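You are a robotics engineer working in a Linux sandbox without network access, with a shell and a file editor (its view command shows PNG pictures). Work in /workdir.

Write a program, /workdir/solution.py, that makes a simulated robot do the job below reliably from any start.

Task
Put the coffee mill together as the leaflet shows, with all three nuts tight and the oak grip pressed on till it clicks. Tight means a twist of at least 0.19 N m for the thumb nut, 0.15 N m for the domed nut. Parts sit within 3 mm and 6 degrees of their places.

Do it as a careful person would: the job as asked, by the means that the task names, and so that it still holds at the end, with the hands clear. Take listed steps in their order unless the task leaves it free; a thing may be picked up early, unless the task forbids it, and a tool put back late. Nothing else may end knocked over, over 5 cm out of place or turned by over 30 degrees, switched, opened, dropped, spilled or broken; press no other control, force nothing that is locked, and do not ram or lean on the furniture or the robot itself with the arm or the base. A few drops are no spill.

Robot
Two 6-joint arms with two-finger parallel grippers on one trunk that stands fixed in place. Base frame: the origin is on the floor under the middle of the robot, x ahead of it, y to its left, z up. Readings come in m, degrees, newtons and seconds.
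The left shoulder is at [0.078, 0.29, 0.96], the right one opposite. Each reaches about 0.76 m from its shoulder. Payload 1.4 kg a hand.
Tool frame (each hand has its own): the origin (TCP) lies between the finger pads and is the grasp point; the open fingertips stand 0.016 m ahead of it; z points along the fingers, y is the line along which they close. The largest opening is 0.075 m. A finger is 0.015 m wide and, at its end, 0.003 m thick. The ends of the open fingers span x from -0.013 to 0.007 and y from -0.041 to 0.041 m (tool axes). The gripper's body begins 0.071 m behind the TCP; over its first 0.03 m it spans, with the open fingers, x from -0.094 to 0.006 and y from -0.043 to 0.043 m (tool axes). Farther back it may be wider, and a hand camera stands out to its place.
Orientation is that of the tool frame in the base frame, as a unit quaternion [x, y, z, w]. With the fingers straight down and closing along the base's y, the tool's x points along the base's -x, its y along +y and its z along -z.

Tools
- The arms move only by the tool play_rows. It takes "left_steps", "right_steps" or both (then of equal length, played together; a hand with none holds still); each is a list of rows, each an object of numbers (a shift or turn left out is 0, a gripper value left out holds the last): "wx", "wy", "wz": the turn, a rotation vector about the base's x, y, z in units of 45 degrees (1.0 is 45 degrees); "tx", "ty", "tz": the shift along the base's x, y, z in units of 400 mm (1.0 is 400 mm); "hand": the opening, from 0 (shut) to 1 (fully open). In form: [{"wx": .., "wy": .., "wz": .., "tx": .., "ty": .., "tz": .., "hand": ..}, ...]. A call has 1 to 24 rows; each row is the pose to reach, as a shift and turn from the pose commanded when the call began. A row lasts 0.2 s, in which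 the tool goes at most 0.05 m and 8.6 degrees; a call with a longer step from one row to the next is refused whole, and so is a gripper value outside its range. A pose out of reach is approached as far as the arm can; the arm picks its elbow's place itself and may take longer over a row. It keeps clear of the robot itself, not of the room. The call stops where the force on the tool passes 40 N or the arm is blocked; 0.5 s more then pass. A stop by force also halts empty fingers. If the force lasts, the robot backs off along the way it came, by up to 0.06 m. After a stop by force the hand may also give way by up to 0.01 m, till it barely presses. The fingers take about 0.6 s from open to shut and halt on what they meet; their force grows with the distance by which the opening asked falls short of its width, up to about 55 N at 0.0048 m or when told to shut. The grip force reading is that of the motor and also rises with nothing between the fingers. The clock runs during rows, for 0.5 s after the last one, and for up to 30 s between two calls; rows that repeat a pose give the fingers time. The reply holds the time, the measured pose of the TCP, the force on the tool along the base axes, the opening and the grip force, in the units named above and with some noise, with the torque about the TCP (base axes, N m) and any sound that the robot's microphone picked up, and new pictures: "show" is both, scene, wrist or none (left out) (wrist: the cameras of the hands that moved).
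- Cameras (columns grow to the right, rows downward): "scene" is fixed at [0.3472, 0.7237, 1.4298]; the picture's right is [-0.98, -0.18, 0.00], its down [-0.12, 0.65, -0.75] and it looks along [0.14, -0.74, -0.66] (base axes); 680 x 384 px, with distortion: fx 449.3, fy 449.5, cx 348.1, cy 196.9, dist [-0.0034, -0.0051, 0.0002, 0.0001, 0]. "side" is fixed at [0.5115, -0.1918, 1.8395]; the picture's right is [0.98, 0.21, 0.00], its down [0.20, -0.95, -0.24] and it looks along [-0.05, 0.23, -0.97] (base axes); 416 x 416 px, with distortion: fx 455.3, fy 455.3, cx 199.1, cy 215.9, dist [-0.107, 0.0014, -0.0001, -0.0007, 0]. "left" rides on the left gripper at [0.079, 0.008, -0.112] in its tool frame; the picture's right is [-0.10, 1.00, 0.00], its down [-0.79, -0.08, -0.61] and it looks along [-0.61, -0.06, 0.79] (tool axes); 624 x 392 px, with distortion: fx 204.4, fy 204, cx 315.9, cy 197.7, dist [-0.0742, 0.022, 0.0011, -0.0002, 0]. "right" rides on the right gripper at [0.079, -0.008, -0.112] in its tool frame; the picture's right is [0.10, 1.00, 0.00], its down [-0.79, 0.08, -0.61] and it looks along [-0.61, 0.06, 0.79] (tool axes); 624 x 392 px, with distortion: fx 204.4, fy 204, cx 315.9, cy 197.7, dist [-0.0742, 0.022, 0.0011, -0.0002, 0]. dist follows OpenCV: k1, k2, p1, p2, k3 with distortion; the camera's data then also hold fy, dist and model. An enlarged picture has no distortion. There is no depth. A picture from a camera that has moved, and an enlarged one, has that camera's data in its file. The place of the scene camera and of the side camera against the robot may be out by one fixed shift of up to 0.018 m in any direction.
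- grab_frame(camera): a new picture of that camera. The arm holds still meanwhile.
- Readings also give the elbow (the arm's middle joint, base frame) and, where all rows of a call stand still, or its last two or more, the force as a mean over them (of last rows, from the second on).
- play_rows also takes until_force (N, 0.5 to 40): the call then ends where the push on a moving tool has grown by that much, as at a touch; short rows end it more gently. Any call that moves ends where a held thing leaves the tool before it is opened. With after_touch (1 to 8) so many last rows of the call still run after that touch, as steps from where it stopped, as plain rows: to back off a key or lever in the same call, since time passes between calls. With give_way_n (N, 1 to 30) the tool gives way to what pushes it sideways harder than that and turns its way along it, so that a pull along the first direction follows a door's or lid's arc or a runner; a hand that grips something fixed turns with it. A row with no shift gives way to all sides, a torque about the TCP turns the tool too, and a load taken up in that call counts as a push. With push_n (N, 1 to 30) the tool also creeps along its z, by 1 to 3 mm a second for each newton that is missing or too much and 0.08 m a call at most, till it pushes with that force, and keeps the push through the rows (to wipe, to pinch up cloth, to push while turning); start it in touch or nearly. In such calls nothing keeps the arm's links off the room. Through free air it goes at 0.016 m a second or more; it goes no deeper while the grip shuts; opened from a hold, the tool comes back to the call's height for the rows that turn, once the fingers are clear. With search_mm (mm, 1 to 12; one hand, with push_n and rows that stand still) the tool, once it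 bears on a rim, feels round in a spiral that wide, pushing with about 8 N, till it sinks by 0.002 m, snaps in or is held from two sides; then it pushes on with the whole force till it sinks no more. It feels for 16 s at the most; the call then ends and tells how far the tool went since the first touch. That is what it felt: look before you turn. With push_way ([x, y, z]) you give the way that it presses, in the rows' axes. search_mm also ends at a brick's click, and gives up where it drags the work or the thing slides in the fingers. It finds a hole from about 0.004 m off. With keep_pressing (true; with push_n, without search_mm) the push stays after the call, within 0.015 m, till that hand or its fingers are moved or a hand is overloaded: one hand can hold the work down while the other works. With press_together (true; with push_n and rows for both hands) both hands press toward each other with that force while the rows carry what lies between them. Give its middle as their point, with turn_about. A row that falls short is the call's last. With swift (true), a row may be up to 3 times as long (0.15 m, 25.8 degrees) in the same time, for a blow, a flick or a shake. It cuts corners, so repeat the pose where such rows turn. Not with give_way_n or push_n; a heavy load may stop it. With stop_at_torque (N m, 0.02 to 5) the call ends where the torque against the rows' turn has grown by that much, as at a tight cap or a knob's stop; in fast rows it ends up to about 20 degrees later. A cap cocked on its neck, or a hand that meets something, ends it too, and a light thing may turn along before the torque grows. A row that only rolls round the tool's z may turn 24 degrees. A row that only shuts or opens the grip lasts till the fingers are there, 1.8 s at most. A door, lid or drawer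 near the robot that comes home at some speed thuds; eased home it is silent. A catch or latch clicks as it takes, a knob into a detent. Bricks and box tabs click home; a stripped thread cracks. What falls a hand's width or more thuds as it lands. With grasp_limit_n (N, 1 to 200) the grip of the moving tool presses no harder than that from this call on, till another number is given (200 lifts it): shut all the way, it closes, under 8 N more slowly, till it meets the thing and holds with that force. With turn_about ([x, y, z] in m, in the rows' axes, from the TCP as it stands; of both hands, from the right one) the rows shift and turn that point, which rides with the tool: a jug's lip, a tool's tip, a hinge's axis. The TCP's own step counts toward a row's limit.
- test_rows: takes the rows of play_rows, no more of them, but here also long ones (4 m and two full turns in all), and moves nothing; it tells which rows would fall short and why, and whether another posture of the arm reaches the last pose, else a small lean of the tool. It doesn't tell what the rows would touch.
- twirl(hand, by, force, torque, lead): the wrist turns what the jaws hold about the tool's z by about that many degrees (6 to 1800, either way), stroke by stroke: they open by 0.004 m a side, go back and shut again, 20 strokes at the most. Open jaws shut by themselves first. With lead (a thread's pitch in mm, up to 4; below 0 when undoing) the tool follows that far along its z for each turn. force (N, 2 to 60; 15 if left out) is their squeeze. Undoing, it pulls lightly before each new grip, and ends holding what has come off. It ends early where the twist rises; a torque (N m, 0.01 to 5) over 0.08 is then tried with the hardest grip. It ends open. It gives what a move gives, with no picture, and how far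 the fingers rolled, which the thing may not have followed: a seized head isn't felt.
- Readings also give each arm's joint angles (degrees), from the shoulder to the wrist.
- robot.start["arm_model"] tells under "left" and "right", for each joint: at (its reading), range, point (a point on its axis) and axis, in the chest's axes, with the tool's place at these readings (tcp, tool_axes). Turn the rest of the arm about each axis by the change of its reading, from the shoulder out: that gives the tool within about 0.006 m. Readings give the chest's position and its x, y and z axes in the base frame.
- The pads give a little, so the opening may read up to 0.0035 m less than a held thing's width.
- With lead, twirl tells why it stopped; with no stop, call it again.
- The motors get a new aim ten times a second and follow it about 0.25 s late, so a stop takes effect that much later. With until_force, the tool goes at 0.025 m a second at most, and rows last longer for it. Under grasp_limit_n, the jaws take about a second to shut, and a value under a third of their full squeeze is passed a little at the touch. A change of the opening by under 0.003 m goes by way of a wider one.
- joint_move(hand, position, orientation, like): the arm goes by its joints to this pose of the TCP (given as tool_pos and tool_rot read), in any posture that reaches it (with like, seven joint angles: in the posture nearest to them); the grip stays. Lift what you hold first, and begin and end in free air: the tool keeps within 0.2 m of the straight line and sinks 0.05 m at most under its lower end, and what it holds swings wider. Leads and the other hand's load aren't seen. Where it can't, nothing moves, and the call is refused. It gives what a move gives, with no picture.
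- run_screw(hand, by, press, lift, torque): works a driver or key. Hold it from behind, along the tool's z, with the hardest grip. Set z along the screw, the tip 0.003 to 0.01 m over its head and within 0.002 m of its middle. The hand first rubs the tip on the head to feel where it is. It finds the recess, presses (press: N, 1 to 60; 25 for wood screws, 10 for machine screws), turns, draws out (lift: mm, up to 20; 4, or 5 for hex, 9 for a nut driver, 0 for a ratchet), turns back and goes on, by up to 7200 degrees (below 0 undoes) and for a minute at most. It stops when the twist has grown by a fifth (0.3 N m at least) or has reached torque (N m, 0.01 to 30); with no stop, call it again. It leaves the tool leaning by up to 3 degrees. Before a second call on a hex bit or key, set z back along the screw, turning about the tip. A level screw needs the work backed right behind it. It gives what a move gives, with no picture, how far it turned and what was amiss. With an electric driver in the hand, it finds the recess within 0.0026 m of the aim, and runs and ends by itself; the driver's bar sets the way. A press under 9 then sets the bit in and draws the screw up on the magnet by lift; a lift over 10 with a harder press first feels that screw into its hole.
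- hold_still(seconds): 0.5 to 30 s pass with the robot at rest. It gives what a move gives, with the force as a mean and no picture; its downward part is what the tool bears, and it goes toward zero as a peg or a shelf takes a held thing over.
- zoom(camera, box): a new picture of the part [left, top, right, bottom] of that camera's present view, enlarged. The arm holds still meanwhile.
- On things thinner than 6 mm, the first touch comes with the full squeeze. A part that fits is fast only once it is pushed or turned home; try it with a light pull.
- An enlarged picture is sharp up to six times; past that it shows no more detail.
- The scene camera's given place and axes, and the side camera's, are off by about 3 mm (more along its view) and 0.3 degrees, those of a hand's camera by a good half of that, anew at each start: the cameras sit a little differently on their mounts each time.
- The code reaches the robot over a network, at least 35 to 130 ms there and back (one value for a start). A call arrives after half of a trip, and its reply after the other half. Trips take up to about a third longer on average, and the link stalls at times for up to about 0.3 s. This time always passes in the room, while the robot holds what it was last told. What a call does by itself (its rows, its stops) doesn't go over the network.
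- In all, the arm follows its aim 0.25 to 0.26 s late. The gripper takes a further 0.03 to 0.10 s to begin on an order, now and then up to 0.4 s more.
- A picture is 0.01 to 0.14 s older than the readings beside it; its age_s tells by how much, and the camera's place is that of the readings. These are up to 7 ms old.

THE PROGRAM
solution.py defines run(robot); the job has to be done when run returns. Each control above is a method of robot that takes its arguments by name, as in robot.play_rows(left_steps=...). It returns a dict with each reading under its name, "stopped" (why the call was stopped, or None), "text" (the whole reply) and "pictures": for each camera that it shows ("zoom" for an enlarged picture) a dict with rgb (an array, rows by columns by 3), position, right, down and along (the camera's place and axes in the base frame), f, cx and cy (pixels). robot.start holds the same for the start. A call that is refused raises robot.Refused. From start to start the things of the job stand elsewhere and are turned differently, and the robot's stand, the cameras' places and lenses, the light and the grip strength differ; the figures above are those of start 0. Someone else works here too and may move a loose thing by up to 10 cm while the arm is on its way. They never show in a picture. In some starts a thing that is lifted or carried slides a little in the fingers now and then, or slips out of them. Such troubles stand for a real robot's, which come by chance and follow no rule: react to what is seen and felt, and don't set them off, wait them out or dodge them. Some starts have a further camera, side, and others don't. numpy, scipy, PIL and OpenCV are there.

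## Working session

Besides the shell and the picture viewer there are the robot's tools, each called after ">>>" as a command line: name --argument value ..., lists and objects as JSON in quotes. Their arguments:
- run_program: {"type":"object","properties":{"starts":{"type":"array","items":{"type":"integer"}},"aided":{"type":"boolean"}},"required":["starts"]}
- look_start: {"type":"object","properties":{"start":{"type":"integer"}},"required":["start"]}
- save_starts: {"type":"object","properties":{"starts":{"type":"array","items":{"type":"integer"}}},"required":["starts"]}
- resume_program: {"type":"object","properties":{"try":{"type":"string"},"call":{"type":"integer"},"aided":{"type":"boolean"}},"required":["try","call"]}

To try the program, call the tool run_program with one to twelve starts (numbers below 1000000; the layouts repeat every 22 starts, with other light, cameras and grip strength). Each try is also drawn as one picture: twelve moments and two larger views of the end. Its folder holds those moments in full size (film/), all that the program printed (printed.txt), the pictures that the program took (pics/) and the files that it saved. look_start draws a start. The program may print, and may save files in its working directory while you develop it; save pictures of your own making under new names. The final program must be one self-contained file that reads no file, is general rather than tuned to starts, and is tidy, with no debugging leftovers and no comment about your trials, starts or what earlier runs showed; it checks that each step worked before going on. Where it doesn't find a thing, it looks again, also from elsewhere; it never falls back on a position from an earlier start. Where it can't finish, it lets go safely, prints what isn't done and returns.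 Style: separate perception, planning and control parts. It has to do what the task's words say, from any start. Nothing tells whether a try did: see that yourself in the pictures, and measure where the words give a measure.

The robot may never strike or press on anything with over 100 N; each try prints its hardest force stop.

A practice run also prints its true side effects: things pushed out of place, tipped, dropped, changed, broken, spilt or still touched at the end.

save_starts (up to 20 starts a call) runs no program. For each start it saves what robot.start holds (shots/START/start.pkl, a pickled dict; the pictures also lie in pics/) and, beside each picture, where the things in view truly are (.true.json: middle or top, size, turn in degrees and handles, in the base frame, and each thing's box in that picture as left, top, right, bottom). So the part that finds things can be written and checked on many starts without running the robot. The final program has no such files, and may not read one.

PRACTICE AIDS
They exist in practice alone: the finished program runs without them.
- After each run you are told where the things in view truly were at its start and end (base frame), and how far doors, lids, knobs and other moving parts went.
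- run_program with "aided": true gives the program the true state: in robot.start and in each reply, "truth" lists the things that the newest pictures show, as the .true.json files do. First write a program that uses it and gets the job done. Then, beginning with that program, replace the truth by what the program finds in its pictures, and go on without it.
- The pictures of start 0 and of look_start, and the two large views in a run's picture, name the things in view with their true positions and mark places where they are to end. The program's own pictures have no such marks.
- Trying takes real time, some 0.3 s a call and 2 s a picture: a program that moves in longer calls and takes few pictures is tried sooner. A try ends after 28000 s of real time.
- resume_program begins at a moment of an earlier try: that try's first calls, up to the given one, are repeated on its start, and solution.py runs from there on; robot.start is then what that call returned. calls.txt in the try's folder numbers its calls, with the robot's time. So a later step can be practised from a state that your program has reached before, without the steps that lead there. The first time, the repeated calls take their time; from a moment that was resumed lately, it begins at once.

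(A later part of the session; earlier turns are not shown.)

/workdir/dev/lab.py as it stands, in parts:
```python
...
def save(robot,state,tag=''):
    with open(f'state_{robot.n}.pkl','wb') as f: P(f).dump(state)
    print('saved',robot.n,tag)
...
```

View /workdir/dev/f210_close.png

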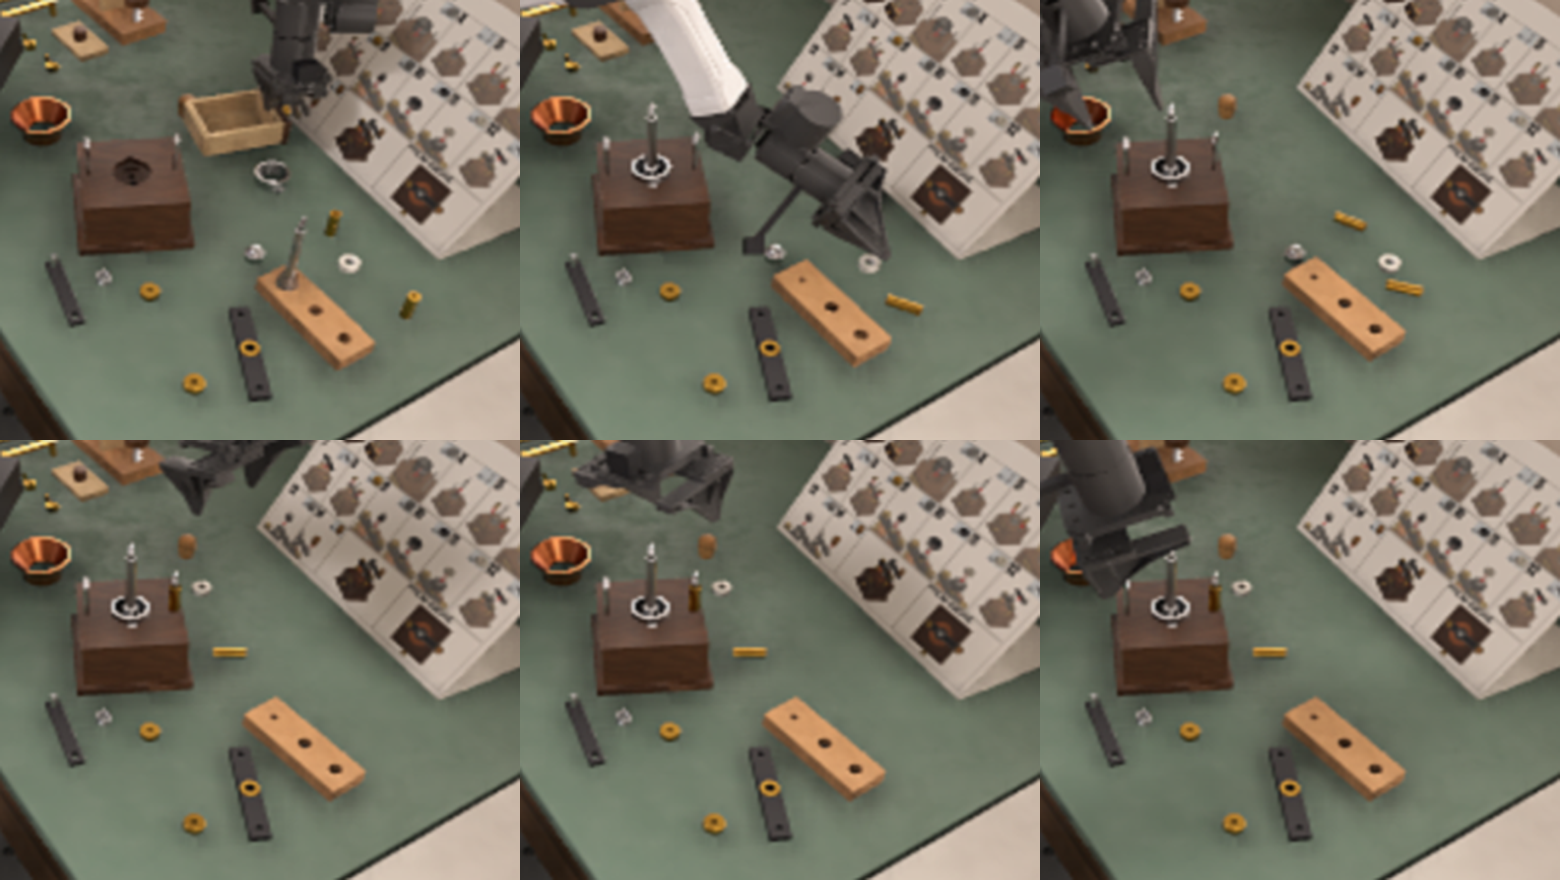

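```bash
cd /workdir; sed -n 176,236p runs/045_start210/calls.txt | tr '\n' ';'; echo; ls runs/045_start210/pics | grep png | sed -n 85,150p | tr '\n' ' '
```

```text
176 286.2 s zoom;177 290.8 s play_rows;178 290.9 s zoom;179 292.8 s play_rows;180 294.2 s play_rows;181 294.3 s zoom;182 296.5 s play_rows;183 297.7 s play_rows;184 298.7 s play_rows;185 300.3 s play_rows;186 300.3 s zoom;187 300.5 s zoom;188 300.6 s zoom;189 305.2 s play_rows;190 308.4 s play_rows;191 308.5 s zoom;192 310.2 s play_rows;193 310.3 s zoom;194 313.1 s play_rows;195 314.3 s play_rows;196 315.5 s play_rows;197 316.4 s play_rows;198 318.2 s play_rows;199 318.3 s zoom;200 320.6 s play_rows;201 320.7 s zoom;202 321.0 s zoom;203 325.5 s play_rows;204 325.6 s zoom;205 327.6 s play_rows;206 328.5 s play_rows;207 330.5 s play_rows;208 330.6 s zoom;209 331.6 s play_rows;210 332.6 s play_rows;211 333.6 s play_rows;212 334.6 s play_rows;213 336.7 s play_rows;214 338.3 s play_rows;215 339.8 s play_rows;216 342.0 s play_rows;217 342.0 s zoom;218 342.2 s zoom;219 342.4 s zoom;220 354.2 s play_rows;221 358.0 s play_rows;222 358.1 s zoom;223 359.8 s play_rows;224 360.0 s zoom;225 361.6 s play_rows;226 362.8 s play_rows;227 364.0 s play_rows;228 365.8 s play_rows;229 370.1 s play_rows;230 371.9 s play_rows;231 372.0 s zoom;232 374.0 s hold_still;233 374.1 s zoom;234 376.4 s hold_still;235 381.5 s play_rows;236 381.6 s grab_frame;
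1025_zoom.png 1026_zoom.png 1028_right.png 1029_zoom.png 1030_zoom.png 1033_right.png 1034_zoom.png 1035_zoom.png 1037_right.png 1038_zoom.png 1039_zoom.png 1041_right.png 1042_zoom.png 1043_zoom.png 1045_right.png 1046_zoom.png 1047_zoom.png 1049_right.png 1050_zoom.png 1051_zoom.png 1054_left.png 1055_zoom.png 1056_zoom.png 1058_left.png 1059_zoom.png 105_zoom.png 1060_zoom.png 1062_left.png 1063_zoom.png 1064_zoom.png 1067_right.png 1068_zoom.png 1069_zoom.png 1072_left.png 1073_zoom.png 1074_zoom.png 1076_left.png 1077_zoom.png 1078_zoom.png 1082_right.png 1083_zoom.png 1084_zoom.png 1086_right.png 1087_zoom.png 1088_zoom.png 1090_right.png 1091_zoom.png 1092_zoom.png 1095_left.png 1096_zoom.png 1097_zoom.png 1099_left.png 109_zoom.png 1100_zoom.png 1101_zoom.png 1103_left.png 1104_zoom.png 1105_zoom.png 1107_left.png 1108_zoom.png 1109_zoom.png 1111_left.png 1112_zoom.png 1113_zoom.png 1115_left.png 1116_zoom.png 
```

```bash
cd /workdir; python - <<'E'
from PIL import Image, ImageDraw
import glob,os
ns=[169,171,174,178,181,186,187,191,193,199,222,224,231,233,236,237,252,254,261,264]
out=[]
for n in ns:
    g=[p for p in glob.glob(f'runs/045_start210/pics/{n:03d}_*.png')]
    if g:
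        im=Image.open(g[0]).convert('RGB'); im.thumbnail((380,300)); ImageDraw.Draw(im).text((4,4),os.path.basename(g[0]),fill=(255,255,0)); out.append(im)
o=Image.new('RGB',(380*5,300*((len(out)+4)//5)))
for k,c in enumerate(out): o.paste(c,(380*(k%5),300*(k//5)))
o.save('dev/f210_pics.png'); print(len(out))
E
```

```text
5
```

View /workdir/dev/f210_pics.png

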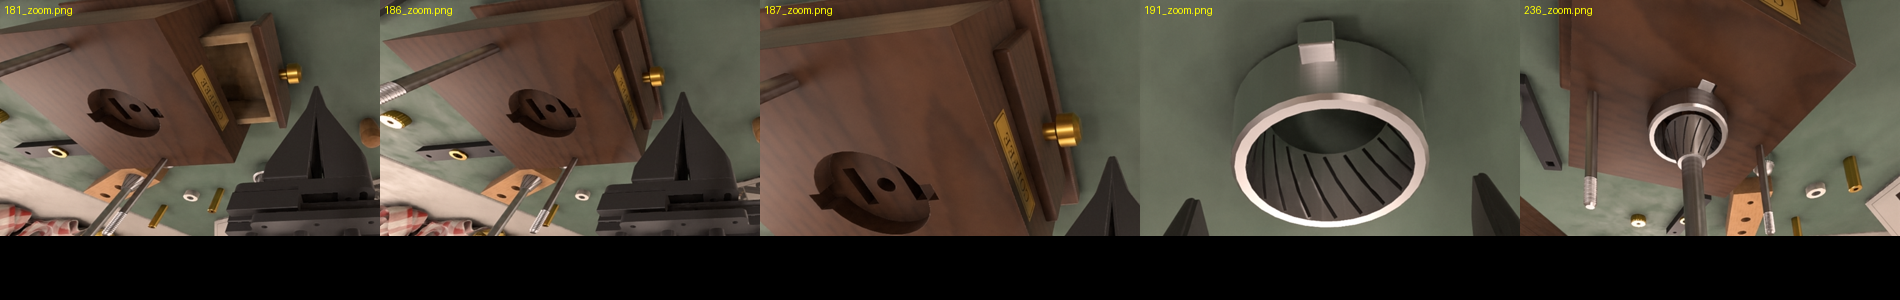

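```bash
cd /workdir; python - <<'E'
from PIL import Image, ImageDraw
import glob,os
g=sorted(glob.glob('runs/045_start210/pics/*.png'),key=lambda p:int(os.path.basename(p).split('_')[0]))
g=[p for p in g if 236<=int(os.path.basename(p).split('_')[0])<=300][:30]
out=[]
for p in g:
    im=Image.open(p).convert('RGB'); im.thumbnail((320,220)); ImageDraw.Draw(im).text((4,4),os.path.basename(p),fill=(255,255,0)); out.append(im)
o=Image.new('RGB',(320*6,210*((len(out)+5)//6)))
for k,c in enumerate(out): o.paste(c,(320*(k%6),210*(k//6)))
o.save('dev/f210_pics.png'); print(len(out))
E
```

```text
25
```

View /workdir/dev/f210_pics.png

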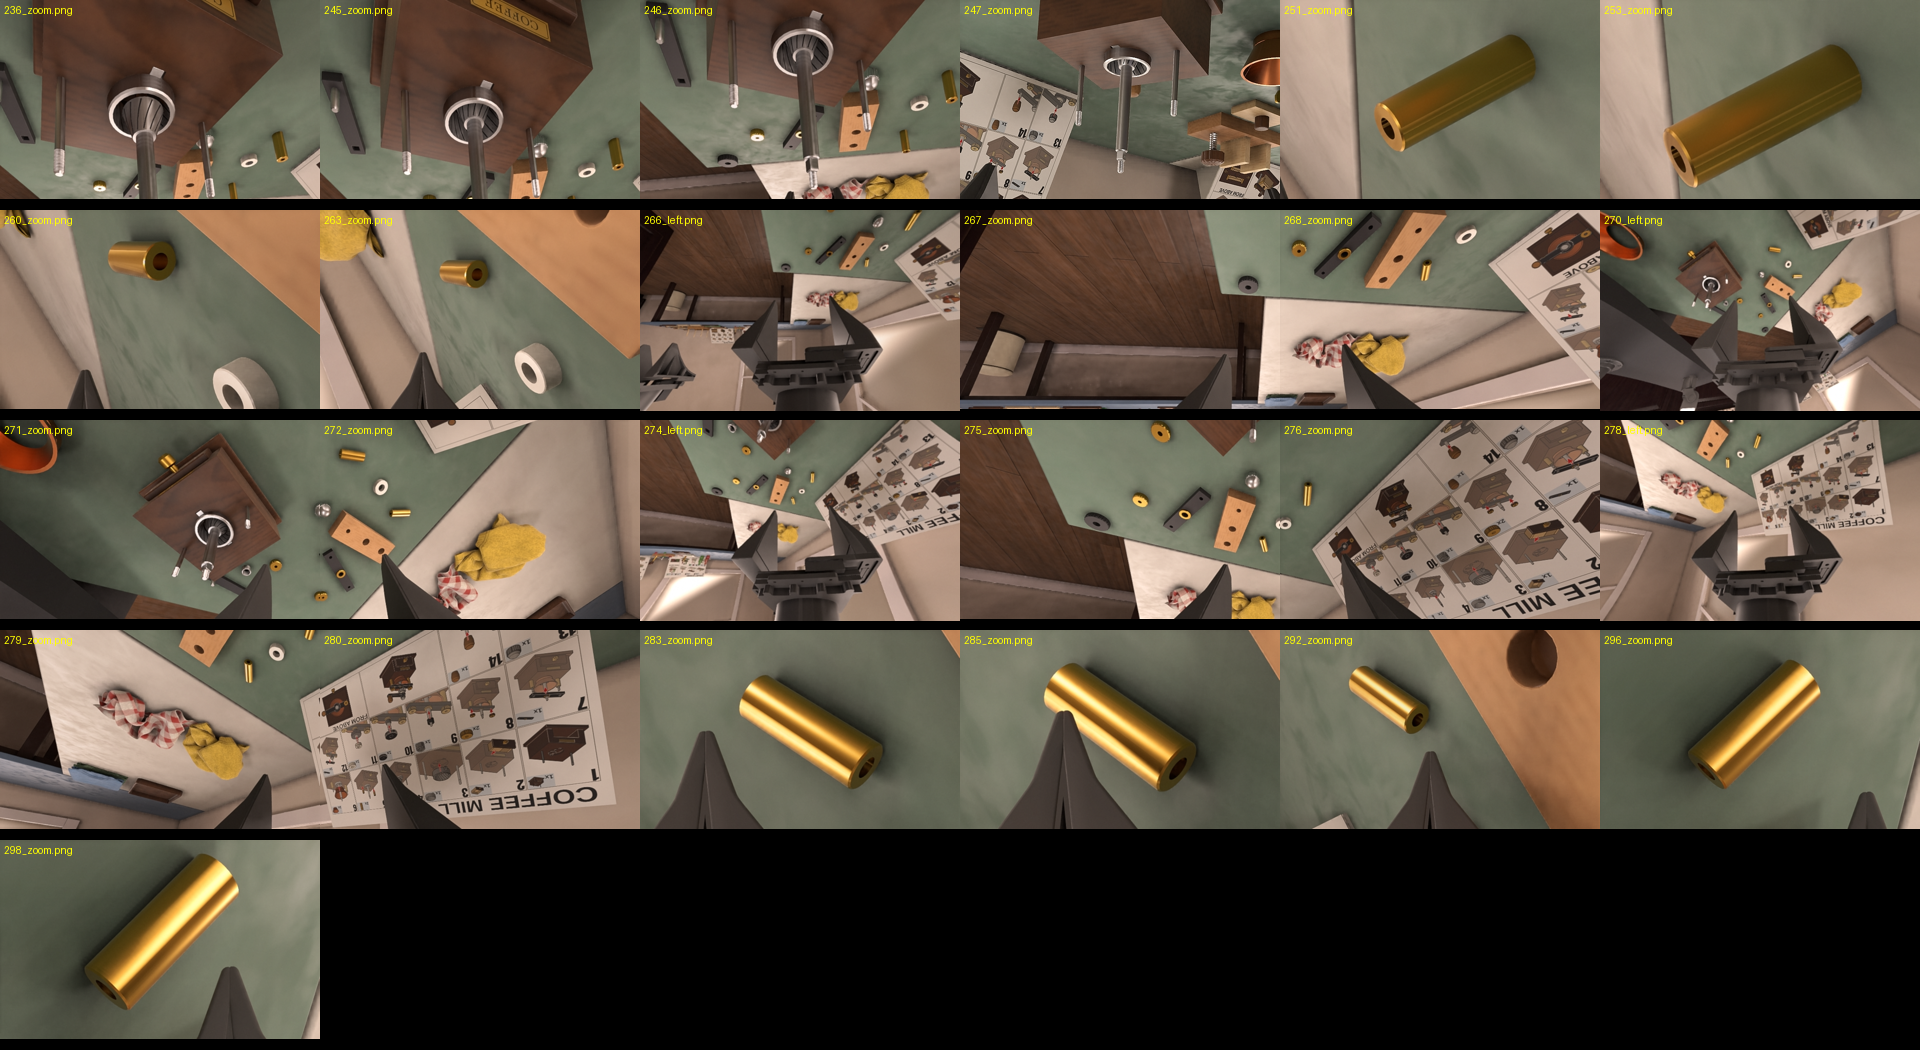

